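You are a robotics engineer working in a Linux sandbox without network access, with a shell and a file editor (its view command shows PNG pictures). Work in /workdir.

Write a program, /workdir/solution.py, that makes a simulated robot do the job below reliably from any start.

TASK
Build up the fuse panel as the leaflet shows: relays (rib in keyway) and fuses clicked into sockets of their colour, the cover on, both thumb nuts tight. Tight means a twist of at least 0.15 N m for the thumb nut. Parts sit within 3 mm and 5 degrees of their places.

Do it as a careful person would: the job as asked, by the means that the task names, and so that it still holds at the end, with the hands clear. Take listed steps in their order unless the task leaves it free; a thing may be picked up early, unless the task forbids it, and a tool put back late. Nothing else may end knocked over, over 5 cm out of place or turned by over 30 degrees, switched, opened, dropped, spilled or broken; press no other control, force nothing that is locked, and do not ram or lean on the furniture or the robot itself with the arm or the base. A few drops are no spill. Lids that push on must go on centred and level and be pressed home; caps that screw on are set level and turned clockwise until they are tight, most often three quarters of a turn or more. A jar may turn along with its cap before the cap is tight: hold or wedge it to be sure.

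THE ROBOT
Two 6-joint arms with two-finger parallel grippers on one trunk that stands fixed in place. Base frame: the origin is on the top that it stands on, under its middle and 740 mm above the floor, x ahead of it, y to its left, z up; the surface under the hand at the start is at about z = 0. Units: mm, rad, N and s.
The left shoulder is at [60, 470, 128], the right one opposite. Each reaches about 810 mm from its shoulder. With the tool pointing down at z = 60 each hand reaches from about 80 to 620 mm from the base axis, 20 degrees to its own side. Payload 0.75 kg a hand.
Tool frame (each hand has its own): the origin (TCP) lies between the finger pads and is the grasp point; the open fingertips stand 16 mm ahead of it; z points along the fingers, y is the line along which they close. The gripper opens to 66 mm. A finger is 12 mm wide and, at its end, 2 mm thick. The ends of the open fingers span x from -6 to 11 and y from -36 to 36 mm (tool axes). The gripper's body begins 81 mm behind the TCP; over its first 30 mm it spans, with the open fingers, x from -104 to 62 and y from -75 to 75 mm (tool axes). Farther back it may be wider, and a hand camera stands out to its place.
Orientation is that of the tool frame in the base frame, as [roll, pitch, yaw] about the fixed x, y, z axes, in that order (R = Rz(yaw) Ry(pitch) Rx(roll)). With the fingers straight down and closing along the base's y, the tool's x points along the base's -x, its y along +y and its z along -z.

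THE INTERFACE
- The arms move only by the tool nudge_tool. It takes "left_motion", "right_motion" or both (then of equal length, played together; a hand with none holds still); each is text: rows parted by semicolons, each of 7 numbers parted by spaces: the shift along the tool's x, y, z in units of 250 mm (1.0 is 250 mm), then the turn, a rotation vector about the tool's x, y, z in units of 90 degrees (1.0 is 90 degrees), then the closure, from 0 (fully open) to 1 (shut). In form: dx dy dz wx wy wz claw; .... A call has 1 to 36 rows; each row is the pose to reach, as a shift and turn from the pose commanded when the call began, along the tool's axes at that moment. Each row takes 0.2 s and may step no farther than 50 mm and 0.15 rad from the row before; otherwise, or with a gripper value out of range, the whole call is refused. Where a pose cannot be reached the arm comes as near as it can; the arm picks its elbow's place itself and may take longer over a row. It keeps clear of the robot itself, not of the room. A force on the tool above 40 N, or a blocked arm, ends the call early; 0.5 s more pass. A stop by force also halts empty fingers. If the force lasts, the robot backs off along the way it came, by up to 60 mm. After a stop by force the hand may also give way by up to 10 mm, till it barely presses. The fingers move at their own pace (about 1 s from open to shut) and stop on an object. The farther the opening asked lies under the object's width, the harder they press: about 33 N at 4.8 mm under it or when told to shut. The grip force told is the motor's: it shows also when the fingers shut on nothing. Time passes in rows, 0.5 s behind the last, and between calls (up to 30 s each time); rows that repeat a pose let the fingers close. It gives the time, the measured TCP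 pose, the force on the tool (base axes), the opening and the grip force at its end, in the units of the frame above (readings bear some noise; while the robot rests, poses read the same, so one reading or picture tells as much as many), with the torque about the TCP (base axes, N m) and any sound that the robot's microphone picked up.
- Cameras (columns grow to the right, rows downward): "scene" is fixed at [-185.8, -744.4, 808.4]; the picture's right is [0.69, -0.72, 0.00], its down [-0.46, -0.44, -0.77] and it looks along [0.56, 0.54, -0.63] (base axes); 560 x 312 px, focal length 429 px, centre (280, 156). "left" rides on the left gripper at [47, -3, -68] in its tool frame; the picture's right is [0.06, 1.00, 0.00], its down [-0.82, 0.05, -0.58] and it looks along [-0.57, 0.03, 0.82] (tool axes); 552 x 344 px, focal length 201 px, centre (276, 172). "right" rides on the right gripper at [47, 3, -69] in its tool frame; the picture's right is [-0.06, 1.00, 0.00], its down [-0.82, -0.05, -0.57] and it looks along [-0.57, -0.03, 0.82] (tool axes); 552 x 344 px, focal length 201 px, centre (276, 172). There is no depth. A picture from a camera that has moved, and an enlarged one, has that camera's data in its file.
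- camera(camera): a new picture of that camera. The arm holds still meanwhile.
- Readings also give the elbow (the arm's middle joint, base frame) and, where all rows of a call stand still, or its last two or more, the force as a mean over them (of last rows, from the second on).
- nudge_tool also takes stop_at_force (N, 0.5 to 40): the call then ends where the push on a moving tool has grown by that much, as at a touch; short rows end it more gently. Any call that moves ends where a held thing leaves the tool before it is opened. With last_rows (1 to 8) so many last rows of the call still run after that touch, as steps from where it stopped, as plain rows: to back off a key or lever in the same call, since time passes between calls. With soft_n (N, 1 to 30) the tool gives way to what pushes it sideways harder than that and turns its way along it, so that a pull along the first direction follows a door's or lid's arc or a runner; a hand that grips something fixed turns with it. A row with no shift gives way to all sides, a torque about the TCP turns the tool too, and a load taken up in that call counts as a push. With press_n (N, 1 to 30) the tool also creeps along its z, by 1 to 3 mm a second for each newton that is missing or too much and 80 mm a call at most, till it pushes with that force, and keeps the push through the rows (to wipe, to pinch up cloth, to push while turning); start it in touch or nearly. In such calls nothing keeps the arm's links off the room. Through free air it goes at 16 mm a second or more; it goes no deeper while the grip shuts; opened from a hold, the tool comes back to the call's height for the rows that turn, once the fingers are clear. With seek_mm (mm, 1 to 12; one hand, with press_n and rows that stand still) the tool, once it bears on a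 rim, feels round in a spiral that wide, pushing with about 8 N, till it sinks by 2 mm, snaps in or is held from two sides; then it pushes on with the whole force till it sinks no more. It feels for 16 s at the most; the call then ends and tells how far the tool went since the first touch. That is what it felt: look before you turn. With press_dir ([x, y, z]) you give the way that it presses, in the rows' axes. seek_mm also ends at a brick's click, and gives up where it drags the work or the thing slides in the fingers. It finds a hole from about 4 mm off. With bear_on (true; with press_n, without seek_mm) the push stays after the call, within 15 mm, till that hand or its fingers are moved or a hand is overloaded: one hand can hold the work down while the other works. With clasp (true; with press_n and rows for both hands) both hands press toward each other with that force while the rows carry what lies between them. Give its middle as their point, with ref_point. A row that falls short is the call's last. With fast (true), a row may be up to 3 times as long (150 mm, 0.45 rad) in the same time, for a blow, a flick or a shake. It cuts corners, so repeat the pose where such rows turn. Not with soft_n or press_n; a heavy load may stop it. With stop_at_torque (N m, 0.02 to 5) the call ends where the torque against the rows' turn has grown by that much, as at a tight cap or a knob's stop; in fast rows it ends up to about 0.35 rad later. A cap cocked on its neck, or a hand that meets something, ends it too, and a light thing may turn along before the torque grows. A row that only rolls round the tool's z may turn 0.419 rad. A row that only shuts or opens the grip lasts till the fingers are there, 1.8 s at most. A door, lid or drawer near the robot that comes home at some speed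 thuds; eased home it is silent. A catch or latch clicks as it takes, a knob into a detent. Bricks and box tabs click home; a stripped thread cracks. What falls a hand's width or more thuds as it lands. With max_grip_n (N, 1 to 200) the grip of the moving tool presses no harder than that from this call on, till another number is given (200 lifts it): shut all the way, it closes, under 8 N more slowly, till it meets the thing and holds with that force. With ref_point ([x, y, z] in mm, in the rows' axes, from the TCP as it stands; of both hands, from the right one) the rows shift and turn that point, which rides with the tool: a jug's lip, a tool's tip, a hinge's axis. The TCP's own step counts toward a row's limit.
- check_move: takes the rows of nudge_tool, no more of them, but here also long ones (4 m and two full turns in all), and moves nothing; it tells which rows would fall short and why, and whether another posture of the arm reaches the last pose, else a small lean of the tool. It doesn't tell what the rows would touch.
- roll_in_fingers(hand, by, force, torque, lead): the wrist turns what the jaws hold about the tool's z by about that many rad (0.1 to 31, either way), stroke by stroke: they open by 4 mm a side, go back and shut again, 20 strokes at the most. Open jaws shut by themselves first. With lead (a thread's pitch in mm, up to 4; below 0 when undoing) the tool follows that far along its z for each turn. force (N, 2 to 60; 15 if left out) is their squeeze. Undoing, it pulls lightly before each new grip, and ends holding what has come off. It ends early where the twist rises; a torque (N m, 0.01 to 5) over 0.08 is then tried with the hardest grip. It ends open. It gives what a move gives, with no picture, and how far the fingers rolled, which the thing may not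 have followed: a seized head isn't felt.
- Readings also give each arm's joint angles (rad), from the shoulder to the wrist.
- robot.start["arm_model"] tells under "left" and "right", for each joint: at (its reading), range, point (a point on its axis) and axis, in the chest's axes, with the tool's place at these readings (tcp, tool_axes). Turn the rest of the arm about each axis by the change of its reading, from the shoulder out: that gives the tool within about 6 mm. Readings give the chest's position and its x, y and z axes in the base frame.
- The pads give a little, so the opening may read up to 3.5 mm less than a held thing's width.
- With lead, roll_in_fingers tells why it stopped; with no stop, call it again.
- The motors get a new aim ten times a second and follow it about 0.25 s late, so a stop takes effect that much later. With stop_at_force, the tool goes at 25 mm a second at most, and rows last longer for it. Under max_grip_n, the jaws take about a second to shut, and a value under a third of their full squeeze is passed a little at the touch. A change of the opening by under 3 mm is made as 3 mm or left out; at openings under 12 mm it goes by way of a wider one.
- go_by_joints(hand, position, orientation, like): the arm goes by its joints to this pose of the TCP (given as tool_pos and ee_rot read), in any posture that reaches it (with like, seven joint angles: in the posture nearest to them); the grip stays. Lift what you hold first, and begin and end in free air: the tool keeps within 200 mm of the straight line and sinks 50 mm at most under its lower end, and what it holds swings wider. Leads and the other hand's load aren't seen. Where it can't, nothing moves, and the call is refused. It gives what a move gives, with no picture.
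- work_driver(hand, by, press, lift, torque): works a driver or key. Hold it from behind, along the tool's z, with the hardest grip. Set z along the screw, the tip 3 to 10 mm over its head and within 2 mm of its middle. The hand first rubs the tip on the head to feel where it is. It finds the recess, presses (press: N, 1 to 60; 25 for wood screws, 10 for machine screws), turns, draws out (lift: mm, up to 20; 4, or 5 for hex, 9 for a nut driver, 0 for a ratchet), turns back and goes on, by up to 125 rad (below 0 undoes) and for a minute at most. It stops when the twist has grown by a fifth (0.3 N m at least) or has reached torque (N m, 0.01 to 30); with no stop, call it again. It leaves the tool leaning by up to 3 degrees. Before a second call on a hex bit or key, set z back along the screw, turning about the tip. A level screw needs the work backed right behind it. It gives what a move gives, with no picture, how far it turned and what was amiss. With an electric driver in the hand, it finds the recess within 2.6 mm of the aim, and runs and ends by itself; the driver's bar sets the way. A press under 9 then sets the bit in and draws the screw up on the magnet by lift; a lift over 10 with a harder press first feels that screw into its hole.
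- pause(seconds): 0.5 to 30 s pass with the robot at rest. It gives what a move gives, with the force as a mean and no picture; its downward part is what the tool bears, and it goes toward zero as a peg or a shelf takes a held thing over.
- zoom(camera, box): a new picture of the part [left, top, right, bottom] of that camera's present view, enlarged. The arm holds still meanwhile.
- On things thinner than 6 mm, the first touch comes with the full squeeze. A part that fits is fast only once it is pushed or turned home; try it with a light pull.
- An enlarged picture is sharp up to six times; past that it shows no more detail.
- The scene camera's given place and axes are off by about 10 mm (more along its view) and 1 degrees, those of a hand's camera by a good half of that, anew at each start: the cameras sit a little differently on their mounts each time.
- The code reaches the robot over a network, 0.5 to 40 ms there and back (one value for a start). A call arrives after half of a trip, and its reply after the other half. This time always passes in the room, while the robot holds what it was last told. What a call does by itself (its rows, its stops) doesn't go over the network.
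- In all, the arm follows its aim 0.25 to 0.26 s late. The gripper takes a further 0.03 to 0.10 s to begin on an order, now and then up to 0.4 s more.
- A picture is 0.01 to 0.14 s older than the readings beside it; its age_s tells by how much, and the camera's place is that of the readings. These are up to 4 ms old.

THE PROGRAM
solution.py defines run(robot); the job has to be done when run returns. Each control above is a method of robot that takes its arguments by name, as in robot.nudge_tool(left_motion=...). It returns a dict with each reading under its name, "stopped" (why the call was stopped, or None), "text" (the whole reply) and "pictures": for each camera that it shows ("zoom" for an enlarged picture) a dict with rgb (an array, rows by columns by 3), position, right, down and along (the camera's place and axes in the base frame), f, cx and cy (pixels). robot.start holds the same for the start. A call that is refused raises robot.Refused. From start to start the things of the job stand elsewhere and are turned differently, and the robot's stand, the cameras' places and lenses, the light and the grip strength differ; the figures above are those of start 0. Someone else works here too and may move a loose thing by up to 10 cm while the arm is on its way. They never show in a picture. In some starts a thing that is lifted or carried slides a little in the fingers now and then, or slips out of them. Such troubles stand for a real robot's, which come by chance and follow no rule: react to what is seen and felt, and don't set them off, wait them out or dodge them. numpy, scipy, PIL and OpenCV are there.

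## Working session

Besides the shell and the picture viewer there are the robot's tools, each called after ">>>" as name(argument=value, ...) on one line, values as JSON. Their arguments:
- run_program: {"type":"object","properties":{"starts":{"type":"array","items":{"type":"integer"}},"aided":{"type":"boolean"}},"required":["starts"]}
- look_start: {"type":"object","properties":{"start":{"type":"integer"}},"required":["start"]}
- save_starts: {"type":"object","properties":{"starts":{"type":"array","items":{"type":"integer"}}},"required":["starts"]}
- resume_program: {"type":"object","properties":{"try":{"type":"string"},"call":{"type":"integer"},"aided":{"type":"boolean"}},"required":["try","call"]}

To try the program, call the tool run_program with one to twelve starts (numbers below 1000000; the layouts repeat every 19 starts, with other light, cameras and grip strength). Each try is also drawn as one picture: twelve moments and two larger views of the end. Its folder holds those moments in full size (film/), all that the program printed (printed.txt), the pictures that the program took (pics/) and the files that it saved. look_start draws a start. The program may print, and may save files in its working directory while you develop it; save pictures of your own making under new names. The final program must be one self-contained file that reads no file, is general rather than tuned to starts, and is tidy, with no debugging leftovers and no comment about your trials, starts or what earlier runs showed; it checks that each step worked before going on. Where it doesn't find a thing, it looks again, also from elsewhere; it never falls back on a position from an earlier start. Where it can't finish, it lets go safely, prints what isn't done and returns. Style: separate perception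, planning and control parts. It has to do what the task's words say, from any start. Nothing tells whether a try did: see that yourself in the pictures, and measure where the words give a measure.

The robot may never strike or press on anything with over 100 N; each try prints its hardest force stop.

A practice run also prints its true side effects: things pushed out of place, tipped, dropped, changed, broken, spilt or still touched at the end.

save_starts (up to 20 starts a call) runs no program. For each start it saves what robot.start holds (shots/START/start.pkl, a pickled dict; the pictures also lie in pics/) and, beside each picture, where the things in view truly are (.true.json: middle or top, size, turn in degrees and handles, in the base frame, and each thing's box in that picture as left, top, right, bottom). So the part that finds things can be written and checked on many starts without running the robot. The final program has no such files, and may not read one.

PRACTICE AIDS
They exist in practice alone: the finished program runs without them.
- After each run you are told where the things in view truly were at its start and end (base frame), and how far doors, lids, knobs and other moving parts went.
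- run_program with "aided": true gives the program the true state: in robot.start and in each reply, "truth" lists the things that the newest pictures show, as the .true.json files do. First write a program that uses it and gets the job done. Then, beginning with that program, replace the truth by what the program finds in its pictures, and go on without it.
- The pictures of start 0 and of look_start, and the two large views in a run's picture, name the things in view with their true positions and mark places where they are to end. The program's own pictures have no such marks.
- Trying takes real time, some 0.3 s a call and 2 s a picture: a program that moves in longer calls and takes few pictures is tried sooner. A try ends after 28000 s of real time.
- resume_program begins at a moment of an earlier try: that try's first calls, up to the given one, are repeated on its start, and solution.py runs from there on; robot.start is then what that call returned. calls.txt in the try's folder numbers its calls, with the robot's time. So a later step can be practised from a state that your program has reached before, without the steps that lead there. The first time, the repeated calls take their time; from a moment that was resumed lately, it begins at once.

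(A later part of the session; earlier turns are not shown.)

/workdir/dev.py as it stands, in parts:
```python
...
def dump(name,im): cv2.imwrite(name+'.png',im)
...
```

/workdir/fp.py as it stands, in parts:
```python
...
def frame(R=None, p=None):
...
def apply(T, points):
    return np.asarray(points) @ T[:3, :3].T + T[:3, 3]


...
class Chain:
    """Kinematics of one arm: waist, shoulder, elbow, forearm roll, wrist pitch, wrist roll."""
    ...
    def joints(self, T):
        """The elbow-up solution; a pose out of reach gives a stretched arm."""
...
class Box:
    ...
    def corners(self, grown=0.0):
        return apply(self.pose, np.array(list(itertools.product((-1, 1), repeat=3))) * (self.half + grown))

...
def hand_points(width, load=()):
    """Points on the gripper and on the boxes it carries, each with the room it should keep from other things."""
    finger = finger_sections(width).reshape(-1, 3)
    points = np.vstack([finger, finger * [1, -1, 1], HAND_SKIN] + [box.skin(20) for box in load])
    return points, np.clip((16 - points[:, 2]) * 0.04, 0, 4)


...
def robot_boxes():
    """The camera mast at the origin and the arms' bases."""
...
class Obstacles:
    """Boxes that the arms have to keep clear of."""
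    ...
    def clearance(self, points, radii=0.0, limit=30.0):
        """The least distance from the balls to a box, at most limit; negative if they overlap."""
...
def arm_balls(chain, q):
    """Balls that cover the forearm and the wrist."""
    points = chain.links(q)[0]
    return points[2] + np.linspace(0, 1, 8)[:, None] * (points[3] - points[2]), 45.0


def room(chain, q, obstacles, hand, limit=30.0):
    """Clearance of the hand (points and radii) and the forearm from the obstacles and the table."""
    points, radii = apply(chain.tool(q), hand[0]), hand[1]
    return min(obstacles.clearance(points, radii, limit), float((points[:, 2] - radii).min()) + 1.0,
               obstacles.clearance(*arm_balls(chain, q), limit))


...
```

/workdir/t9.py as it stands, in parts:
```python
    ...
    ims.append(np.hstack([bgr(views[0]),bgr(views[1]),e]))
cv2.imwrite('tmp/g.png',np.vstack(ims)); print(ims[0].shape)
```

>>> run_program(starts=[103,104,105,106,107,108,109,110])

```text
start 103: the program ran to its end; ended at 2215 s after 1576 calls; force stops 0; side effects: none; picture: runs/042_start103/film.png
truly, at the start (base frame, mm): panel cover middle [386.0, -476.0, 29.0], turned 42.0 degrees; blue relay middle [514.0, 384.0, 14.0], turned 47.0 degrees; white relay middle [425.0, 107.0, 14.0], turned -133.0 degrees; purple relay middle [220.0, 406.0, 14.0], turned -149.0 degrees; white relay middle [311.0, 385.0, 14.0], turned -26.0 degrees; blue relay middle [69.0, 68.0, 14.0], turned 89.0 degrees; green blade fuse middle [395.0, 180.0, 5.0], turned -180.0 degrees; yellow blade fuse middle [285.0, 446.0, 5.0], turned -156.0 degrees; red blade fuse middle [122.0, -120.0, 5.0], turned 33.0 degrees; yellow blade fuse middle [441.0, 233.0, 5.0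], turned 144.0 degrees; orange blade fuse middle [523.0, 204.0, 5.0], turned 126.0 degrees; orange blade fuse middle [445.0, 16.0, 5.0], turned -156.0 degrees; blue blade fuse middle [414.0, 267.0, 5.0], turned 163.0 degrees; yellow blade fuse middle [440.0, -177.0, 5.0], turned 82.0 degrees; green blade fuse middle [299.0, 124.0, 6.0], turned -69.0 degrees; red blade fuse middle [90.0, 146.0, 5.0], turned 15.0 degrees
truly, at the end (base frame, mm): panel cover middle [274.0, -51.0, 59.0], turned 90.0 degrees; blue relay middle [314.0, 39.0, 41.0], turned -90.0 degrees; white relay middle [314.0, -95.0, 41.0], turned -90.0 degrees; purple relay middle [314.0, -50.0, 41.0], turned -90.0 degrees; white relay middle [314.0, -6.0, 42.0], turned -90.0 degrees; blue relay middle [314.0, -139.0, 41.0], turned -90.0 degrees; green blade fuse middle [226.0, -69.0, 39.0], turned 90.0 degrees; yellow blade fuse middle [264.0, -69.0, 38.0], turned 90.0 degrees; yellow blade fuse middle [264.0, 6.0, 39.0], turned 90.0 degrees; orange blade fuse middle [226.0, 43.0, 39.0], turned 90.0 degrees; blue blade fuse middle [264.0, -142.0, 39.0], turned 90.0 degrees; orange blade fuse middle [264.0, -106.0, 39.0], turned 90.0 degrees; blue blade fuse middle [226.0, 5.0, 39.0], turned 90.0 degrees; yellow blade fuse middle [226.0, -32.0, 39.0], turned 90.0 degrees; green blade fuse middle [226.0, -142.0, 39.0], turned 90.0 degrees; red blade fuse middle [226.0, -106.0, 39.0], turned 90.0 degrees
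The fuse panel is built up.

start 104: the program ran to its end; ended at 2064 s after 1475 calls; force stops 0; side effects: none; picture: runs/042_start104/film.png
truly, at the start (base frame, mm): panel cover middle [291.0, -469.0, 29.0], turned 63.0 degrees; blue relay middle [449.0, 222.0, 14.0], turned -26.0 degrees; purple relay middle [426.0, 309.0, 27.0], turned -90.0 degrees; white relay middle [156.0, 237.0, 14.0], turned 143.0 degrees; blue relay middle [168.0, 148.0, 14.0], turned 125.0 degrees; green blade fuse middle [417.0, 140.0, 5.0], turned -96.0 degrees; yellow blade fuse middle [299.0, 395.0, 5.0], turned 38.0 degrees; red blade fuse middle [544.0, 194.0, 5.0], turned -144.0 degrees; yellow blade fuse middle [427.0, 52.0, 5.0], turned -25.0 degrees; blue blade fuse middle [299.0, 108.0, 8.0], turned -168.0 degrees; orange blade fuse middle [418.0, -9.0, 5.0], turned 159.0 degrees; blue blade fuse middle [355.0, 120.0, 5.0], turned -177.0 degrees; yellow blade fuse middle [396.0, -74.0, 6.0], turned -62.0 degrees; green blade fuse middle [390.0, 414.0, 5.0], turned 139.0 degrees; red blade fuse middle [150.0, 29.0, 5.0], turned 161.0 degrees; green blade fuse middle [227.0, 422.0, 5.0], turned 120.0 degrees
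truly, at the end (base frame, mm): panel cover middle [275.0, -51.0, 59.0], turned 90.0 degrees; blue relay middle [314.0, 39.0, 41.0], turned -90.0 degrees; purple relay middle [314.0, -50.0, 41.0], turned -90.0 degrees; white relay middle [314.0, -6.0, 42.0], turned -90.0 degrees; green blade fuse middle [226.0, -142.0, 39.0], turned 90.0 degrees; yellow blade fuse middle [264.0, 5.0, 39.0], turned 90.0 degrees; red blade fuse middle [264.0, -32.0, 39.0], turned 90.0 degrees; yellow blade fuse middle [264.0, -69.0, 39.0], turned 90.0 degrees; orange blade fuse middle [226.0, 43.0, 38.0], turned 90.0 degrees; blue blade fuse middle [226.0, 6.0, 39.0], turned 90.0 degrees; orange blade fuse middle [264.0, -105.0, 39.0], turned 90.0 degrees; blue blade fuse middle [264.0, -142.0, 39.0], turned 90.0 degrees; yellow blade fuse middle [226.0, -31.0, 39.0], turned 90.0 degrees; green blade fuse middle [264.0, 43.0, 39.0], turned 90.0 degrees; green blade fuse middle [226.0, -69.0, 39.0], turned 90.0 degrees; thumb nut middle [275.0, 74.0, 77.0], turned 108.0 degrees
Trouble: the fingers missed the orange fuse.
Trouble: the fingers missed the orange fuse.
The fuse panel is built up.

start 105: the program ran to its end; ended at 2180 s after 1629 calls; force stops 0; side effects: none; picture: runs/042_start105/film.png
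truly, at the start (base frame, mm): panel cover middle [409.0, -497.0, 29.0], turned 27.0 degrees; blue relay middle [82.0, -38.0, 14.0], turned -110.0 degrees; white relay middle [272.0, 355.0, 14.0], turned -65.0 degrees; purple relay middle [81.0, 203.0, 14.0], turned -61.0 degrees; white relay middle [116.0, 334.0, 14.0], turned -176.0 degrees; blue relay middle [368.0, 177.0, 14.0], turned -88.0 degrees; green blade fuse middle [495.0, 220.0, 5.0], turned 20.0 degrees; red blade fuse middle [77.0, 114.0, 5.0], turned 123.0 degrees; yellow blade fuse middle [352.0, 121.0, 5.0], turned -75.0 degrees; orange blade fuse middle [365.0, -54.0, 5.0], turned 63.0 degrees; blue blade fuse middle [205.0, 68.0, 5.0], turned -154.0 degrees; orange blade fuse middle [441.0, 169.0, 5.0], turned -178.0 degrees; blue blade fuse middle [427.0, 356.0, 5.0], turned 6.0 degrees; yellow blade fuse middle [86.0, 49.0, 5.0], turned 37.0 degrees; green blade fuse middle [126.0, 276.0, 5.0], turned 69.0 degrees; red blade fuse middle [341.0, 6.0, 5.0], turned 123.0 degrees
truly, at the end (base frame, mm): panel cover middle [225.0, -101.0, 59.0], turned 90.0 degrees; blue relay middle [264.0, -189.0, 42.0], turned -90.0 degrees; white relay middle [264.0, -145.0, 41.0], turned -90.0 degrees; purple relay middle [264.0, -100.0, 41.0], turned -90.0 degrees; white relay middle [264.0, -56.0, 42.0], turned -90.0 degrees; blue relay middle [264.0, -11.0, 41.0], turned -90.0 degrees; green blade fuse middle [176.0, -118.0, 39.0], turned 90.0 degrees; yellow blade fuse middle [214.0, -119.0, 39.0], turned 90.0 degrees; yellow blade fuse middle [214.0, -44.0, 38.0], turned 90.0 degrees; orange blade fuse middle [176.0, -7.0, 38.0], turned -90.0 degrees; orange blade fuse middle [214.0, -156.0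, 39.0], turned 90.0 degrees; blue blade fuse middle [214.0, -192.0, 39.0], turned 90.0 degrees; yellow blade fuse middle [176.0, -81.0, 39.0], turned 90.0 degrees; green blade fuse middle [176.0, -193.0, 39.0], turned 90.0 degrees; red blade fuse middle [176.0, -155.0, 39.0], turned -90.0 degrees; thumb nut middle [225.0, -224.0, 77.0], turned 31.0 degrees
Trouble: the rib of the blue relay is on another side.
Trouble: the dark cover slipped from the fingers.
The fuse panel is built up.

start 106: the program ran to its end; ended at 2124 s after 1544 calls; force stops 1, the hardest at 40 N; side effects: none; picture: runs/042_start106/film.png
truly, at the start (base frame, mm): panel cover middle [359.0, -451.0, 29.0], turned -12.0 degrees; blue relay middle [404.0, 386.0, 14.0], turned -79.0 degrees; white relay middle [181.0, 417.0, 14.0], turned 45.0 degrees; purple relay middle [608.0, 263.0, 14.0], turned -45.0 degrees; white relay middle [69.0, 254.0, 14.0], turned -71.0 degrees; blue relay middle [397.0, 107.0, 14.0], turned -24.0 degrees; green blade fuse middle [98.0, 31.0, 5.0], turned 171.0 degrees; yellow blade fuse middle [257.0, 107.0, 10.0], turned -4.0 degrees; red blade fuse middle [397.0, 40.0, 5.0], turned -32.0 degrees; yellow blade fuse middle [377.0, 457.0, 5.0], turned 171.0 degrees; orange blade fuse middle [81.0, 152.0, 5.0], turned -128.0 degrees; blue blade fuse middle [332.0, 103.0, 5.0], turned -179.0 degrees; orange blade fuse middle [458.0, 127.0, 5.0], turned -133.0 degrees; blue blade fuse middle [160.0, 17.0, 5.0], turned -85.0 degrees; yellow blade fuse middle [463.0, 265.0, 5.0], turned -170.0 degrees; green blade fuse middle [182.0, 143.0, 5.0], turned -16.0 degrees
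truly, at the end (base frame, mm): panel cover middle [274.0, -51.0, 59.0], turned 90.0 degrees; blue relay middle [314.0, 39.0, 41.0], turned -90.0 degrees; white relay middle [314.0, -6.0, 41.0], turned -90.0 degrees; purple relay middle [314.0, -50.0, 42.0], turned -90.0 degrees; white relay middle [314.0, -95.0, 41.0], turned -90.0 degrees; blue relay middle [314.0, -139.0, 42.0], turned -90.0 degrees; green blade fuse middle [264.0, 43.0, 38.0], turned 90.0 degrees; yellow blade fuse middle [226.0, -32.0, 39.0], turned 90.0 degrees; red blade fuse middle [264.0, -31.0, 39.0], turned 90.0 degrees; yellow blade fuse middle [264.0, 6.0, 39.0], turned 90.0 degrees; orange blade fuse middle [264.0, -106.0, 39.0], turned 90.0 degrees; blue blade fuse middle [226.0, 5.0, 38.0], turned -90.0 degrees; orange blade fuse middle [226.0, 43.0, 39.0], turned 90.0 degrees; blue blade fuse middle [264.0, -143.0, 39.0], turned 90.0 degrees; yellow blade fuse middle [264.0, -68.0, 39.0], turned 90.0 degrees; green blade fuse middle [226.0, -143.0, 38.0], turned 90.0 degrees
The fuse panel is built up.

start 107: the program ran to its end; ended at 2243 s after 1589 calls; force stops 0; side effects: none; picture: runs/042_start107/film.png
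truly, at the start (base frame, mm): panel cover middle [285.0, -404.0, 29.0], turned 87.0 degrees; blue relay middle [52.0, 214.0, 14.0], turned -152.0 degrees; white relay middle [100.0, 128.0, 14.0], turned -49.0 degrees; purple relay middle [334.0, 433.0, 14.0], turned -41.0 degrees; white relay middle [338.0, 373.0, 14.0], turned 141.0 degrees; blue relay middle [422.0, 228.0, 14.0], turned 153.0 degrees; green blade fuse middle [399.0, 4.0, 5.0], turned 6.0 degrees; yellow blade fuse middle [164.0, 132.0, 5.0], turned -154.0 degrees; red blade fuse middle [426.0, 164.0, 5.0], turned 26.0 degrees; yellow blade fuse middle [132.0, 221.0, 5.0], turned -104.0 degrees; orange blade fuse middle [534.0, 262.0, 5.0], turned 50.0 degrees; blue blade fuse middle [404.0, 446.0, 5.0], turned 114.0 degrees; orange blade fuse middle [385.0, -121.0, 5.0], turned 176.0 degrees; blue blade fuse middle [102.0, 11.0, 5.0], turned 50.0 degrees; yellow blade fuse middle [605.0, 264.0, 5.0], turned -87.0 degrees; green blade fuse middle [194.0, 424.0, 5.0], turned -37.0 degrees
truly, at the end (base frame, mm): panel cover middle [275.0, -50.0, 59.0], turned 90.0 degrees; blue relay middle [314.0, -139.0, 42.0], turned -90.0 degrees; white relay middle [314.0, -95.0, 42.0], turned -90.0 degrees; purple relay middle [314.0, -50.0, 42.0], turned -90.0 degrees; white relay middle [314.0, -6.0, 42.0], turned -90.0 degrees; blue relay middle [314.0, 39.0, 42.0], turned -90.0 degrees; green blade fuse middle [226.0, -68.0, 39.0], turned 90.0 degrees; yellow blade fuse middle [264.0, -69.0, 39.0], turned 90.0 degrees; red blade fuse middle [264.0, -31.0, 38.0], turned 90.0 degrees; yellow blade fuse middle [264.0, 6.0, 39.0], turned 90.0 degrees; orange blade fuse middle [264.0, -106.0, 39.0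], turned 90.0 degrees; blue blade fuse middle [264.0, -142.0, 39.0], turned 90.0 degrees; orange blade fuse middle [226.0, 43.0, 38.0], turned 90.0 degrees; blue blade fuse middle [226.0, 6.0, 39.0], turned 90.0 degrees; yellow blade fuse middle [226.0, -31.0, 38.0], turned 90.0 degrees; green blade fuse middle [226.0, -143.0, 39.0], turned 90.0 degrees
The fuse panel is built up.

start 108: the program ran to its end; ended at 2188 s after 1581 calls; force stops 0; side effects: none; picture: runs/042_start108/film.png
truly, at the start (base frame, mm): panel cover middle [447.0, -463.0, 29.0], turned -134.0 degrees; blue relay middle [216.0, 420.0, 14.0], turned -36.0 degrees; white relay middle [411.0, 21.0, 14.0], turned -145.0 degrees; purple relay middle [366.0, 399.0, 14.0], turned -78.0 degrees; white relay middle [455.0, 408.0, 14.0], turned 146.0 degrees; blue relay middle [48.0, 166.0, 14.0], turned 170.0 degrees; green blade fuse middle [14.0, 262.0, 5.0], turned 60.0 degrees; yellow blade fuse middle [133.0, 147.0, 5.0], turned -157.0 degrees; red blade fuse middle [288.0, 128.0, 5.0], turned -1.0 degrees; yellow blade fuse middle [355.0, 286.0, 5.0], turned -87.0 degrees; orange blade fuse middle [522.0, 361.0, 5.0], turned 11.0 degrees; blue blade fuse middle [339.0, 107.0, 5.0], turned 101.0 degrees; orange blade fuse middle [292.0, 369.0, 5.0], turned 171.0 degrees; blue blade fuse middle [127.0, -45.0, 5.0], turned 124.0 degrees; yellow blade fuse middle [481.0, 229.0, 5.0], turned 32.0 degrees; green blade fuse middle [407.0, 268.0, 5.0], turned 136.0 degrees
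truly, at the end (base frame, mm): panel cover middle [275.0, -50.0, 59.0], turned -90.0 degrees; white relay middle [314.0, -6.0, 42.0], turned -90.0 degrees; purple relay middle [314.0, -50.0, 41.0], turned -90.0 degrees; blue relay middle [314.0, 39.0, 41.0], turned -90.0 degrees; yellow blade fuse middle [264.0, 6.0, 39.0], turned 90.0 degrees; red blade fuse middle [264.0, -32.0, 39.0], turned 90.0 degrees; yellow blade fuse middle [226.0, -32.0, 39.0], turned 90.0 degrees; orange blade fuse middle [226.0, 43.0, 39.0], turned 90.0 degrees; blue blade fuse middle [226.0, 5.0, 39.0], turned 90.0 degrees; orange blade fuse middle [264.0, -105.0, 39.0], turned 90.0 degrees; yellow blade fuse middle [264.0, -69.0, 39.0], turned 90.0 degrees; green blade fuse middle [226.0, -143.0, 39.0], turned 90.0 degrees; red blade fuse middle [226.0, -106.0, 39.0], turned 90.0 degrees; green blade fuse middle [264.0, 43.0, 39.0], turned 90.0 degrees; thumb nut middle [275.0, 74.0, 77.0], turned -136.0 degrees; relay carrier middle [330.0, 326.0, 10.0], turned -90.0 degrees
Trouble: the purple relay does not lie as expected.
The fuse panel is built up.

start 109: the program ran to its end; ended at 2771 s after 2021 calls; force stops 0; side effects: none; picture: runs/042_start109/film.png
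truly, at the start (base frame, mm): panel cover middle [293.0, -562.0, 29.0], turned 41.0 degrees; blue relay middle [501.0, 219.0, 14.0], turned -55.0 degrees; white relay middle [255.0, 58.0, 15.0], turned 1.0 degrees; purple relay middle [358.0, 322.0, 14.0], turned 146.0 degrees; white relay middle [434.0, 372.0, 14.0], turned -124.0 degrees; blue relay middle [108.0, 84.0, 14.0], turned -56.0 degrees; green blade fuse middle [282.0, 433.0, 5.0], turned -49.0 degrees; orange blade fuse middle [226.0, 403.0, 5.0], turned -16.0 degrees; blue blade fuse middle [114.0, -91.0, 5.0], turned 118.0 degrees; orange blade fuse middle [330.0, -188.0, 5.0], turned -122.0 degrees; blue blade fuse middle [371.0, 200.0, 5.0], turned 105.0 degrees; yellow blade fuse middle [221.0, 326.0, 5.0], turned 3.0 degrees; green blade fuse middle [364.0, -105.0, 5.0], turned 58.0 degrees; red blade fuse middle [379.0, 100.0, 5.0], turned -19.0 degrees; green blade fuse middle [391.0, -44.0, 5.0], turned 0.0 degrees; fuse carrier middle [245.0, 155.0, 10.0], turned -90.0 degrees
truly, at the end (base frame, mm): panel cover middle [225.0, -100.0, 59.0], turned 90.0 degrees; blue relay middle [265.0, -189.0, 41.0], turned -90.0 degrees; white relay middle [264.0, -56.0, 41.0], turned -90.0 degrees; purple relay middle [264.0, -100.0, 42.0], turned -90.0 degrees; white relay middle [264.0, -145.0, 41.0], turned -90.0 degrees; blue relay middle [264.0, -11.0, 41.0], turned -90.0 degrees; green blade fuse middle [176.0, -192.0, 39.0], turned 90.0 degrees; yellow blade fuse middle [214.0, -44.0, 38.0], turned 90.0 degrees; orange blade fuse middle [176.0, -8.0, 39.0], turned 90.0 degrees; orange blade fuse middle [214.0, -155.0, 39.0], turned 90.0 degrees; blue blade fuse middle [214.0, -193.0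, 39.0], turned 90.0 degrees; yellow blade fuse middle [176.0, -81.0, 39.0], turned 90.0 degrees; green blade fuse middle [176.0, -118.0, 39.0], turned 90.0 degrees; red blade fuse middle [214.0, -81.0, 39.0], turned 90.0 degrees; green blade fuse middle [214.0, -8.0, 38.0], turned 90.0 degrees; thumb nut middle [225.0, 24.0, 77.0], turned -148.0 degrees
Trouble: the rib of the purple relay is on another side.
Trouble: the white relay does not lie as expected.
Trouble: the arm was held up.
Trouble: the arm was held up.
Trouble: the arm was held up.
Trouble: the arm was held up.
Trouble: the arm was held up.
Trouble: the arm was held up.
Trouble: the arm was held up.
Trouble: the arm was held up.
Trouble: the arm was held up.
Trouble: the arm was held up.
Trouble: the arm was held up.
The fuse panel is built up.

start 110: the program ran to its end; ended at 2843 s after 1986 calls; force stops 1, the hardest at 40 N; side effects: none; picture: runs/042_start110/film.png
truly, at the start (base frame, mm): panel cover middle [456.0, -461.0, 29.0], turned 26.0 degrees; blue relay middle [87.0, -35.0, 14.0], turned -137.0 degrees; white relay middle [414.0, 221.0, 14.0], turned 130.0 degrees; purple relay middle [248.0, 447.0, 14.0], turned -152.0 degrees; white relay middle [530.0, 200.0, 14.0], turned -15.0 degrees; blue relay middle [92.0, 331.0, 14.0], turned 162.0 degrees; green blade fuse middle [120.0, 186.0, 5.0], turned 33.0 degrees; yellow blade fuse middle [309.0, 109.0, 5.0], turned -65.0 degrees; red blade fuse middle [421.0, -114.0, 5.0], turned 146.0 degrees; yellow blade fuse middle [452.0, 92.0, 5.0], turned -105.0 degrees; orange blade fuse middle [442.0, 162.0, 5.0], turned 15.0 degrees; blue blade fuse middle [47.0, 244.0, 5.0], turned -23.0 degrees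; orange blade fuse middle [76.0, 39.0, 5.0], turned -16.0 degrees; blue blade fuse middle [181.0, -96.0, 5.0], turned 173.0 degrees; yellow blade fuse middle [156.0, 26.0, 5.0], turned 133.0 degrees; green blade fuse middle [253.0, 141.0, 25.0], turned 90.0 degrees
truly, at the end (base frame, mm): panel cover middle [275.0, -51.0, 59.0], turned 90.0 degrees; blue relay middle [314.0, 39.0, 42.0], turned -90.0 degrees; white relay middle [314.0, -95.0, 42.0], turned -90.0 degrees; purple relay middle [314.0, -50.0, 42.0], turned -90.0 degrees; white relay middle [314.0, -5.0, 42.0], turned -90.0 degrees; blue relay middle [314.0, -139.0, 42.0], turned -90.0 degrees; green blade fuse middle [264.0, 43.0, 39.0], turned 90.0 degrees; yellow blade fuse middle [226.0, -32.0, 39.0], turned 90.0 degrees; red blade fuse middle [226.0, -105.0, 39.0], turned 90.0 degrees; yellow blade fuse middle [264.0, 6.0, 38.0], turned 90.0 degrees; orange blade fuse middle [264.0, -105.0, 39.0], turned 90.0 degrees; orange blade fuse middle [226.0, 43.0, 38.0], turned 90.0 degrees; blue blade fuse middle [226.0, 6.0, 39.0], turned 90.0 degrees; green blade fuse middle [226.0, -142.0, 39.0], turned -90.0 degrees; red blade fuse middle [264.0, -32.0, 39.0], turned 90.0 degrees; green blade fuse middle [226.0, -68.0, 38.0], turned 90.0 degrees
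Trouble: the white relay slipped from the fingers.
Trouble: the fingers missed the blue relay.
Trouble: the white relay does not lie as expected.
Trouble: the white relay does not lie as expected.
Trouble: the white relay does not lie as expected.
Trouble: the fingers missed the blue relay.
Trouble: the green fuse slipped from the fingers.
Trouble: the green fuse slipped from the fingers.
Trouble: the green fuse slipped from the fingers.
Trouble: the green fuse slipped from the fingers.
The fuse panel is built up.
```

```bash
cd /workdir; ls runs/042_start109 runs/042_start109/film; head -c 1500 runs/042_start109/calls.txt; grep -c . runs/042_start109/calls.txt; grep -n -i "stop\|short\|refus" runs/042_start109/calls.txt | cut -c1-220 | head -60
```

```text
runs/042_start109:
calls.txt
film
film.png
pics
printed.txt
solution.py

runs/042_start109/film:
00_0s.png
01_53s.png
02_134s.png
03_230s.png
04_447s.png
05_691s.png
06_944s.png
07_1165s.png
08_1592s.png
09_1962s.png
10_2556s.png
11_2771s.png
1 0.8 s go_by_joints
2 4.0 s nudge_tool
3 4.7 s go_by_joints
4 8.5 s nudge_tool
5 9.3 s go_by_joints
6 13.4 s nudge_tool
7 14.4 s pause
8 14.5 s zoom
9 15.4 s go_by_joints
10 19.6 s nudge_tool
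11 20.4 s go_by_joints
12 24.7 s nudge_tool
13 25.8 s pause
14 25.8 s zoom
15 26.9 s go_by_joints
16 31.2 s nudge_tool
17 32.0 s go_by_joints
18 38.6 s nudge_tool
19 39.6 s pause
20 39.6 s zoom
21 40.5 s go_by_joints
22 42.7 s nudge_tool
23 43.8 s pause
24 43.8 s zoom
25 44.7 s go_by_joints
26 46.8 s nudge_tool
27 47.8 s pause
28 47.9 s zoom
29 48.7 s go_by_joints
30 52.9 s nudge_tool
31 53.9 s pause
32 53.9 s zoom
33 54.0 s zoom
34 54.9 s go_by_joints
35 57.0 s nudge_tool
36 58.0 s pause
37 58.1 s zoom
38 58.2 s zoom
39 59.0 s go_by_joints
40 60.6 s nudge_tool
41 61.6 s pause
42 61.6 s zoom
43 62.5 s go_by_joints
44 67.7 s nudge_tool
45 68.8 s pause
46 68.8 s zoom
47 69.7 s go_by_joints
48 72.3 s nudge_tool
49 73.3 s pause
50 73.4 s zoom
51 74.2 s go_by_joints
52 77.8 s nudge_tool
53 78.8 s pause
54 78.9 s zoom
55 79.7 s go_by_joints
56 82.0 s nudge_tool
57 83.1 s pause
58 83.1 s zoom
59 84.0 s go_by_joints
60 86.1 s nudge_tool
61 87.2 s pause
62 87.2 s zoom
63 88.2 s go_by_joints
64 91.5 s nudge_tool
65 92.3 s go_by_joints
66 96.5 s nudge_tool
67 97.5 s pause
68 97.5 s zoom
69 98.4 s go_by_joints
70 99.7 s nudge_tool
71 100.7 s pause
72 100.8 s zoom
73 101.6 s go_by_joints
74 103.7 s nudge_tool
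75 104.7 s pause
76 104.8 s zoom
77 105.6 s go_by_joints
78 108.8 s nudge_tool
79 109.8 s p2020
```

```bash
cd /workdir; cat > ends.py <<'EOF'
import sys,cv2,numpy as np,glob
ims=[]
for d in sys.argv[1:]:
    im=cv2.imread(d+'/film.png'); h=im.shape[0]
    im=im[620:980,0:640].copy(); cv2.putText(im,d.split('/')[-1],(4,16),0,.6,(255,255,0),2); ims.append(im)
while len(ims)%3: ims.append(ims[0]*0)
cv2.imwrite('tmp/g.png',np.vstack([np.hstack(ims[i:i+3]) for i in range(0,len(ims),3)]))
EOF
cat > ends2.py <<'EOF'
import sys,cv2,numpy as np,glob
ims=[]
for d in sys.argv[1:]:
    im=cv2.imread(sorted(glob.glob(d+'/film/*.png'))[-1]); H,W=im.shape[:2]
    im=im[int(.3*H):int(.9*H),int(.2*W):int(.7*W)]; im=cv2.resize(im,(500,338),interpolation=cv2.INTER_CUBIC); cv2.putText(im,d.split('/')[-1],(4,16),0,.6,(255,255,0),2); ims.append(im)
while len(ims)%3: ims.append(ims[0]*0)
print(W,H)
cv2.imwrite('tmp/g.png',np.vstack([np.hstack(ims[i:i+3]) for i in range(0,len(ims),3)]))
EOF
python3 ends2.py runs/042_start*
```

```text
640 400
```

View /workdir/tmp/g.png

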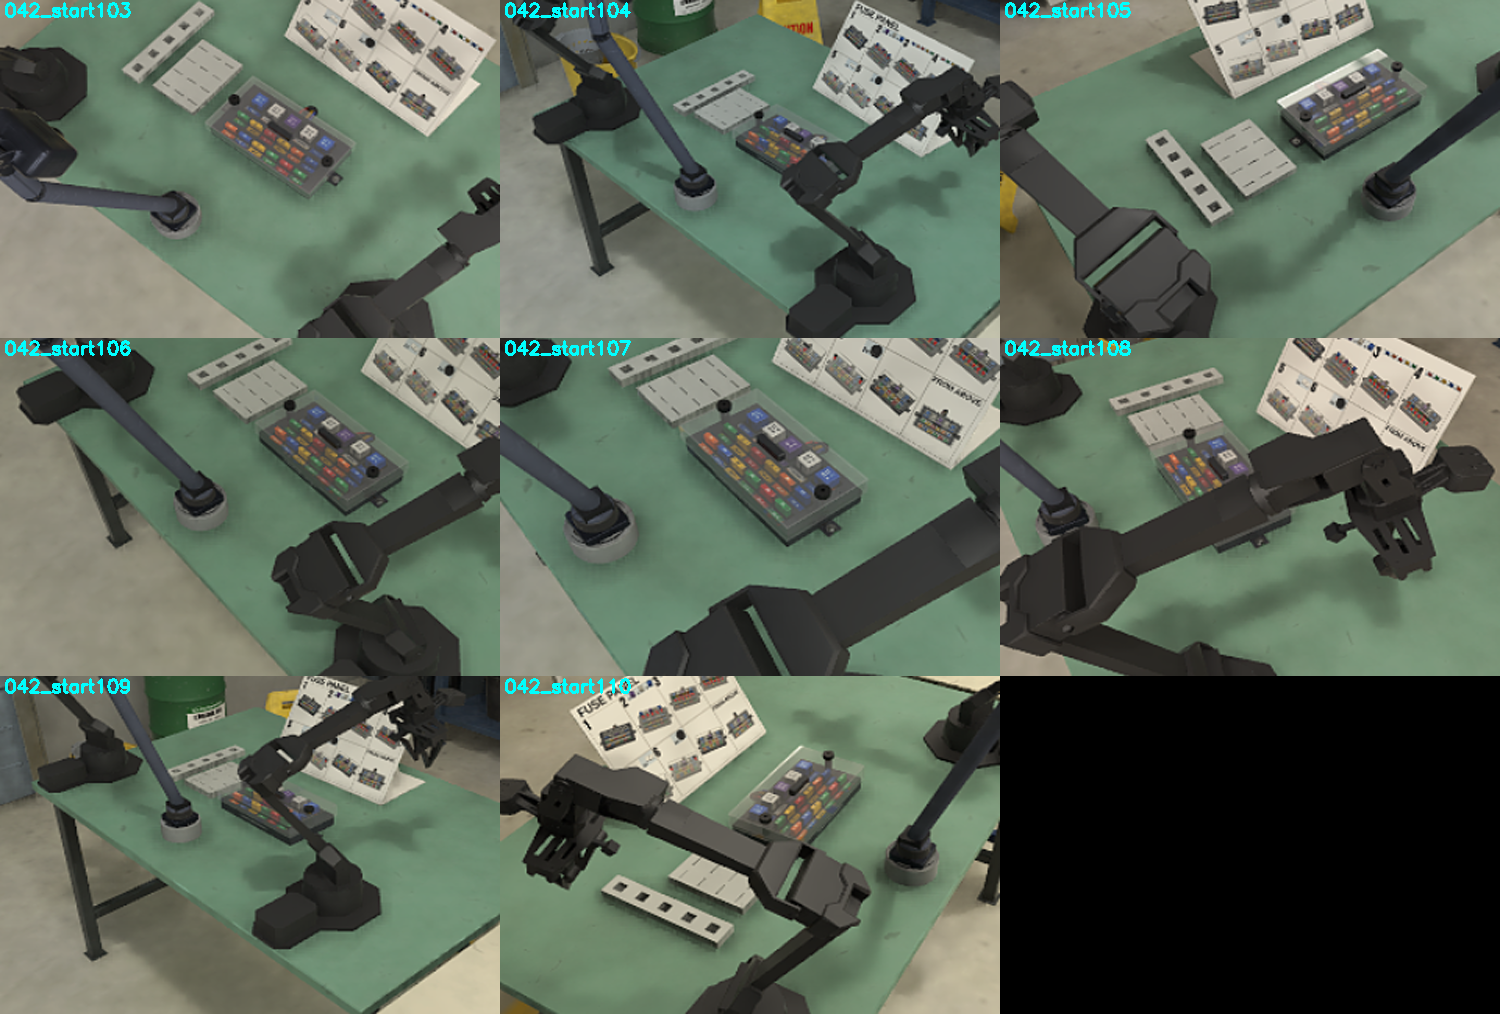

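```bash
cd /workdir; python3 - <<'EOF'
L=[l.split() for l in open('runs/042_start109/calls.txt')]
s=''.join({'go_by_joints':'g','nudge_tool':'n','pause':'p','zoom':'z'}.get(l[3],'?') for l in L)
import re
for m in re.finditer(r'(gn+){3,}',s):
    if m.group().count('g')>=3: print(m.start()+1,L[m.start()][1],L[m.end()-1][1],m.group())
print(set(' '.join(l[3:]) for l in L))
EOF
ls runs/042_start109/pics | wc -l; ls runs/042_start109/pics | sed -n 300,310p
python3 - <<'EOF'
import cv2,numpy as np
a=cv2.imread('/workdir/runs/042_start110/film.png'); print(a.shape)
cv2.imwrite('/workdir/tmp/g.png',a[600:])
EOF
```

```text
1 0.8 13.4 gngngn
234 314.3 339.1 gnnnnnnnnnnngngn
267 359.6 383.6 gnnnnngngnn
311 418.5 442.3 gnnnnnnnnnnnngngn
344 467.1 491.1 gnnnnnngngnn
385 524.8 545.6 gnnnnnnnnnngngn
513 727.7 748.3 gnnnnngngnn
579 810.9 834.7 gnnnnnnnnngngn
635 886.2 913.0 gnnnnnnnnnnngngn
760 1053.7 1077.6 gnnnnnnnnnngngn
786 1098.1 1124.6 gnnnnnngngnn
897 1240.5 1263.6 gnnnnnnnnnnngngn
927 1281.9 1307.5 gnnnnnngngnn
974 1344.5 1372.9 gnnnnnnnnnnnngngnn
1000 1380.6 1404.7 gnnnnngngnn
1182 1613.0 1634.7 gnnnnnnnnnnngngn
1211 1650.3 1673.1 gnnnnnngngnn
1257 1707.2 1729.7 gnnnnnnnnnnnngngn
1292 1751.9 1775.6 gnnnnnnngngnn
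1336 1808.6 1834.7 gnnnnnnnnnngngnn
1378 1871.2 1895.3 gngngnngnnnnnngn
1407 1909.8 1934.1 gngngnngnnnnnngn
1439 1951.3 1976.5 gngngnngnnnnnnngn
1467 1988.8 2012.9 gngngnngnnnnnngn
1495 2026.3 2059.0 gngnnngnnnnnnnngnn
1525 2078.5 2104.0 gngngnngnnnnnnngn
1554 2117.1 2140.3 gngngnngnnnnngn
1582 2154.5 2185.4 gngngnngnnnnnngnn
1613 2206.0 2229.9 gngngnngnnnnnngn
1641 2243.3 2267.6 gngngnngnnnnnngn
1667 2279.4 2302.3 gngngnngnnnnngn
1719 2341.0 2363.4 gnnnnnnnnnnngngn
1807 2456.4 2582.1 gnnnnnnnnnnnnnnnnnnnnnnnnnnnnnnnnnnnnnnnnnnnnnnnnnnnnnnnnngnnnnnnnnnnnnnnnnnnnngn
1922 2625.4 2770.5 gnnnnnnnnnnnnnnnnnnnnnnnnnnnnnnnnnnnnnnnnnnnnnnnnnnnnnnnnnnnnnnnnnnnnnnnnnnnnnngnnnnnnnnnnnnnnnnngn
{'pause', 'go_by_joints', 'nudge_tool', 'zoom'}
440
329_zoom.png
331_zoom.json
331_zoom.png
333_zoom.json
333_zoom.png
334_zoom.json
334_zoom.png
368_zoom.json
368_zoom.png
374_zoom.json
374_zoom.png
(1000, 1280, 3)
```

View /workdir/tmp/g.png

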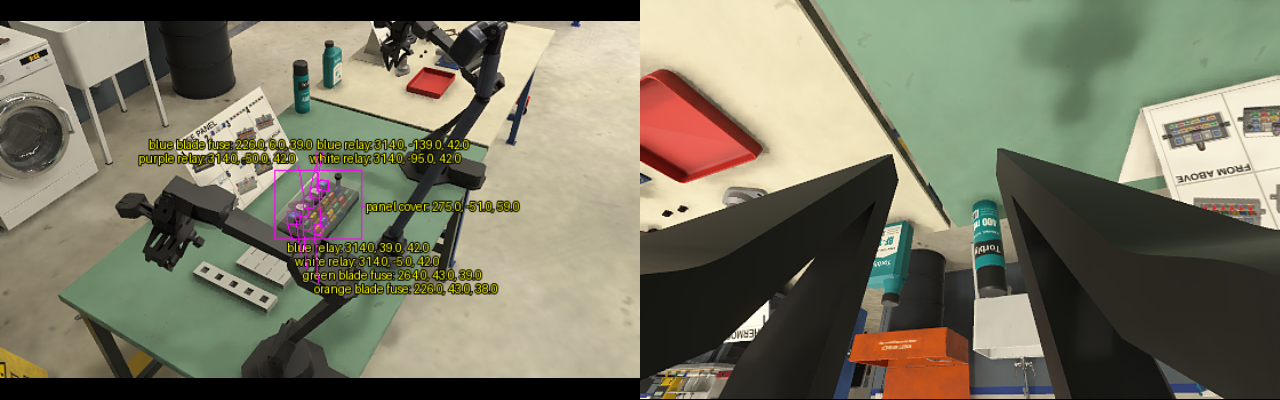

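```bash
cd /workdir; sed -n 1355,1440p runs/042_start109/calls.txt | awk '{printf "%s:%s:%s ", $1,$2,substr($4,1,1)}'; echo; sed -n 1660,1720p runs/042_start109/calls.txt | awk '{printf "%s:%s:%s ", $1,$2,substr($4,1,1)}'; echo; ls runs/042_start109/pics | grep png | sed 's/_zoom.png//' | sort -n | awk '$1>1330 && $1<1730' | tr '\n' ' '; cat runs/042_start109/pics/$(ls runs/042_start109/pics | grep json | sort -n | tail -1)
```

```text
1355:1837.6:n 1356:1838.3:n 1357:1839.5:n 1358:1840.8:n 1359:1841.8:g 1360:1848.2:n 1361:1849.5:n 1362:1850.2:n 1363:1851.0:n 1364:1852.1:n 1365:1853.7:n 1366:1854.5:g 1367:1860.9:n 1368:1861.8:n 1369:1861.9:z 1370:1863.1:n 1371:1863.8:n 1372:1865.0:n 1373:1865.9:n 1374:1866.7:n 1375:1867.6:n 1376:1869.0:n 1377:1870.3:n 1378:1871.2:g 1379:1876.2:n 1380:1876.9:g 1381:1877.7:n 1382:1878.4:g 1383:1879.2:n 1384:1880.5:n 1385:1881.7:g 1386:1886.8:n 1387:1888.2:n 1388:1889.0:n 1389:1890.0:n 1390:1891.1:n 1391:1892.7:n 1392:1893.5:g 1393:1895.3:n 1394:1896.3:p 1395:1896.3:z 1396:1898.1:g 1397:1899.8:n 1398:1900.8:n 1399:1900.8:z 1400:1902.4:n 1401:1903.3:n 1402:1904.1:n 1403:1904.9:n 1404:1906.1:n 1405:1907.5:n 1406:1909.0:n 1407:1909.8:g 1408:1915.0:n 1409:1915.8:g 1410:1916.5:n 1411:1917.3:g 1412:1918.0:n 1413:1919.4:n 1414:1920.5:g 1415:1925.5:n 1416:1926.8:n 1417:1927.6:n 1418:1928.4:n 1419:1929.6:n 1420:1931.1:n 1421:1932.0:g 1422:1934.1:n 1423:1935.1:p 1424:1935.2:z 1425:1936.9:g 1426:1939.0:n 1427:1940.0:n 1428:1940.0:z 1429:1941.4:n 1430:1942.2:n 1431:1943.2:n 1432:1944.5:n 1433:1945.5:n 1434:1946.2:n 1435:1947.0:n 1436:1947.7:n 1437:1949.1:n 1438:1950.4:n 1439:1951.3:g 1440:1956.4:n 
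1660:2272.5:n 1661:2273.5:n 1662:2273.5:z 1663:2274.9:n 1664:2275.9:n 1665:2277.0:n 1666:2278.6:n 1667:2279.4:g 1668:2284.6:n 1669:2285.3:g 1670:2286.1:n 1671:2286.8:g 1672:2287.6:n 1673:2288.9:n 1674:2290.1:g 1675:2295.1:n 1676:2296.3:n 1677:2297.0:n 1678:2298.2:n 1679:2299.7:n 1680:2300.6:g 1681:2302.3:n 1682:2303.3:p 1683:2303.4:z 1684:2304.7:g 1685:2306.4:n 1686:2307.4:n 1687:2307.4:z 1688:2308.8:n 1689:2309.6:n 1690:2310.5:n 1691:2311.3:n 1692:2312.4:n 1693:2313.9:n 1694:2314.8:g 1695:2319.9:n 1696:2320.7:n 1697:2320.7:z 1698:2321.9:n 1699:2321.9:z 1700:2322.9:n 1701:2322.9:z 1702:2323.9:z 1703:2324.7:n 1704:2325.4:n 1705:2326.4:n 1706:2327.1:n 1707:2327.9:n 1708:2328.6:n 1709:2329.4:n 1710:2330.1:n 1711:2331.1:n 1712:2332.2:n 1713:2333.1:n 1714:2334.3:n 1715:2336.0:n 1716:2337.0:n 1717:2338.1:n 1718:2340.2:n 1719:2341.0:g 1720:2344.0:n 
1340 1344 1371 1384 1386 1388 1389 1418 1435 1462 1466 1491 1495 1525 1529 1552 1556 1583 1589 1613 1617 1640 1644 1671 1676 1701 1705 1729 {"position": [270.3, 39.7, 195.9], "right": [0.4772, -0.8778, 0.0404], "down": [-0.7205, -0.3645, 0.5898], "along": [-0.5031, -0.3106, -0.8065], "f": 272.2, "cx": 274.8, "cy": 214.8, "age_s": 0.036}
```

```bash
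cd /workdir; cp fp.py solution.py; cat >> solution.py <<'EOF'


_run = run


def run(robot):
    if robot.start["time_s"] < 1:
        return _run(robot)
    print(robot.start["text"][:1500])
    import pickle
    pickle.dump({k: v for k, v in robot.start.items()}, open("start.pkl", "wb"))
    for side in ("left", "right", "scene"):
        robot.camera(camera=side)
EOF
```

```text
(no output)
```

>>> resume_program(try="042_start109", call=1379)

```text
start 109: the program ran to its end; ended at 1876 s after 3 calls; force stops 0; side effects: aux fuse is still touched; picture: runs/043_start109/film.png
truly, at the start (base frame, mm): panel cover middle [293.0, -562.0, 29.0], turned 41.0 degrees; blue relay middle [501.0, 219.0, 14.0], turned -55.0 degrees; white relay middle [255.0, 58.0, 15.0], turned 1.0 degrees; purple relay middle [358.0, 322.0, 14.0], turned 146.0 degrees; white relay middle [434.0, 372.0, 14.0], turned -124.0 degrees; blue relay middle [108.0, 84.0, 14.0], turned -56.0 degrees; green blade fuse middle [282.0, 433.0, 5.0], turned -49.0 degrees; orange blade fuse middle [226.0, 403.0, 5.0], turned -16.0 degrees; blue blade fuse middle [114.0, -91.0, 5.0], turned 118.0 degrees; orange blade fuse middle [330.0, -188.0, 5.0], turned -122.0 degrees; blue blade fuse middle [371.0, 200.0, 5.0], turned 105.0 degrees; yellow blade fuse middle [221.0, 326.0, 5.0], turned 3.0 degrees; green blade fuse middle [364.0, -105.0, 5.0], turned 58.0 degrees; red blade fuse middle [379.0, 100.0, 5.0], turned -19.0 degrees; green blade fuse middle [391.0, -44.0, 5.0], turned 0.0 degrees; fuse carrier middle [245.0, 155.0, 10.0], turned -90.0 degrees
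truly, at the end (base frame, mm): panel cover middle [293.0, -562.0, 29.0], turned 41.0 degrees; blue relay middle [265.0, -189.0, 41.0], turned -90.0 degrees; white relay middle [264.0, -56.0, 41.0], turned -90.0 degrees; purple relay middle [264.0, -100.0, 42.0], turned -90.0 degrees; white relay middle [264.0, -145.0, 41.0], turned -90.0 degrees; green blade fuse middle [176.0, -192.0, 39.0], turned 90.0 degrees; yellow blade fuse middle [214.0, -44.0, 38.0], turned 90.0 degrees; red blade fuse middle [176.0, -155.0, 39.0], turned 90.0 degrees; yellow blade fuse middle [214.0, -118.0, 39.0], turned 90.0 degrees; orange blade fuse middle [156.0, -11.0, 91.0], turned 90.0 degrees; blue blade fuse middle [176.0, -44.0, 39.0], turned -90.0 degrees; orange blade fuse middle [214.0, -155.0, 39.0], turned 90.0 degrees; blue blade fuse middle [214.0, -193.0, 39.0], turned 90.0 degrees; yellow blade fuse middle [176.0, -81.0, 39.0], turned 90.0 degrees; green blade fuse middle [176.0, -118.0, 39.0], turned 90.0 degrees; red blade fuse middle [214.0, -81.0, 39.0], turned 90.0 degrees
time_s: 1876.2
left_tool_pos: [143.6, -17.2, 115.6]
left_ee_rot: [3.104, 0.84, 3.047]
left_wrist_force: [-0.1, -0.6, 0.6]
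left_ft_torque: [0.07, 0.02, 0.12]
left_width: 27.8
left_grasp_force: 32.3
left_joint angles: [1.705, 0.538, 0.0, 1.396, -0.852, 1.398, 1.868]
left_elbow: [33.0, 267.1, 354.9]
left hand out of reach, approached as far as the arm can: row 22 (row 22: the arm would meet the robot's body; short by 14.0 mm and 0.0 rad)
right_tool_pos: [257.9, -524.7, 330.0]
right_ee_rot: [-3.122, 0.204, 2.906]
right_wrist_force: [0.0, 0.4, 0.6]
right_ft_torque: [0.0, -0.02, 0.02]
right_width: 0.0
right_grasp_force: 24.6
right_joint angles: [-0.255, -0.574, 0.0, 1.758, -0.016, 1.756, -0.023]
right_elbow: [-48.9, -442.0, 411.9]
left joints allow a turn about the tool's z of: [2.618, -1.047]
chest position: [0.0, 0.1, 128.0]
chest axes: [[1.0, 0.0, 0.0], [0.0, 1.0, 0.0], [0.0, 0.0, 1.0]]
```

```bash
cd /workdir; cp fp.py solution.py; ls runs/043_start109 runs/043_start109/pics | tail -20
```

```text
runs/043_start109:
calls.txt
film
film.png
pics
printed.txt
solution.py
start.pkl

runs/043_start109/pics:
1448_left.json
1448_left.png
1449_right.json
1449_right.png
1450_scene.json
1450_scene.png
```

```bash
cd /workdir; export OMP_NUM_THREADS=1; cmp fp.py solution.py; python3 - <<'EOF'
from fp import *
ch=Chain([60,470,128])
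T=frame(Rotation.from_euler('xyz',[3.104,0.84,3.047]).as_matrix(),[143.6,-17.2,115.6])
print(T.round(2))
q=ch.joints(T); print(q)
ob=Obstacles(robot_boxes())
h=hand_points(27.8)
P=apply(T,h[0])
print('room',room(ch,q,ob,h,100))
d=[ob.clearance(p[None],0,200) for p in P]; k=np.argsort(d)[:5]; print(np.array(d)[k],h[0][k],P[k])
B,r=arm_balls(ch,q); print(B.round(),[round(ob.clearance(b[None],r,200)) for b in B])
print(robot_boxes()[0].corners().round())
EOF
grep -l "SHORT" runs/03[3-7]*/log.txt | while read f; do echo $f $(grep -c SHORT $f); done
python3 - <<'EOF'
import cv2,numpy as np
a=cv2.imread('/workdir/runs/043_start109/film/'+sorted(__import__('os').listdir('/workdir/runs/043_start109/film'))[-1]); b=cv2.imread('/workdir/runs/043_start109/pics/1450_scene.png')
cv2.imwrite('/workdir/tmp/g.png',np.hstack([cv2.resize(a,(800,500)),cv2.resize(b,(897,500))]))
EOF
```

```text
[[-6.600e-01  7.000e-02  7.400e-01  1.436e+02]
 [ 6.000e-02  1.000e+00 -3.000e-02 -1.720e+01]
 [-7.400e-01  3.000e-02 -6.700e-01  1.156e+02]
 [ 0.000e+00  0.000e+00  0.000e+00  1.000e+00]]
[-1.70538609  0.53662136  1.39738078  0.85339952  1.39585894 -1.86919152]
room -13.19131851196289
[0.38243675 1.46303749 2.5436306  3.16234016 3.91620421] [[  35.    -7.6 -200. ]
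 [  35.     7.6 -200. ]
 [  35.    22.8 -200. ]
 [  35.   -22.8 -200. ]
 [  35.    38.  -200. ]] [[-29.03039098 -16.00080388 222.74508872]
 [-28.01923354  -0.83926808 223.12639272]
 [-27.00807609  14.32226772 223.50769672]
 [-30.04154843 -31.16233968 222.36378473]
 [-25.99691864  29.48380352 223.88900071]]
[[ 33. 267. 355.]
 [ 27. 228. 340.]
 [ 22. 188. 325.]
 [ 16. 148. 310.]
 [ 11. 108. 295.]
 [  6.  69. 279.]
 [  0.  29. 264.]
 [ -5. -11. 249.]] [190, 175, 135, 96, 57, 21, -3, -13]
[[ -26.  -28.   50.]
 [-266.  -28.  708.]
 [ -26.   28.   50.]
 [-266.   28.  708.]
 [  26.  -28.   70.]
 [-213.  -28.  727.]
 [  26.   28.   70.]
 [-213.   28.  727.]]
runs/033_start15/log.txt 26
runs/033_start6/log.txt 1
runs/035_start47/log.txt 26
runs/035_start53/log.txt 30
runs/035_start64/log.txt 1
```

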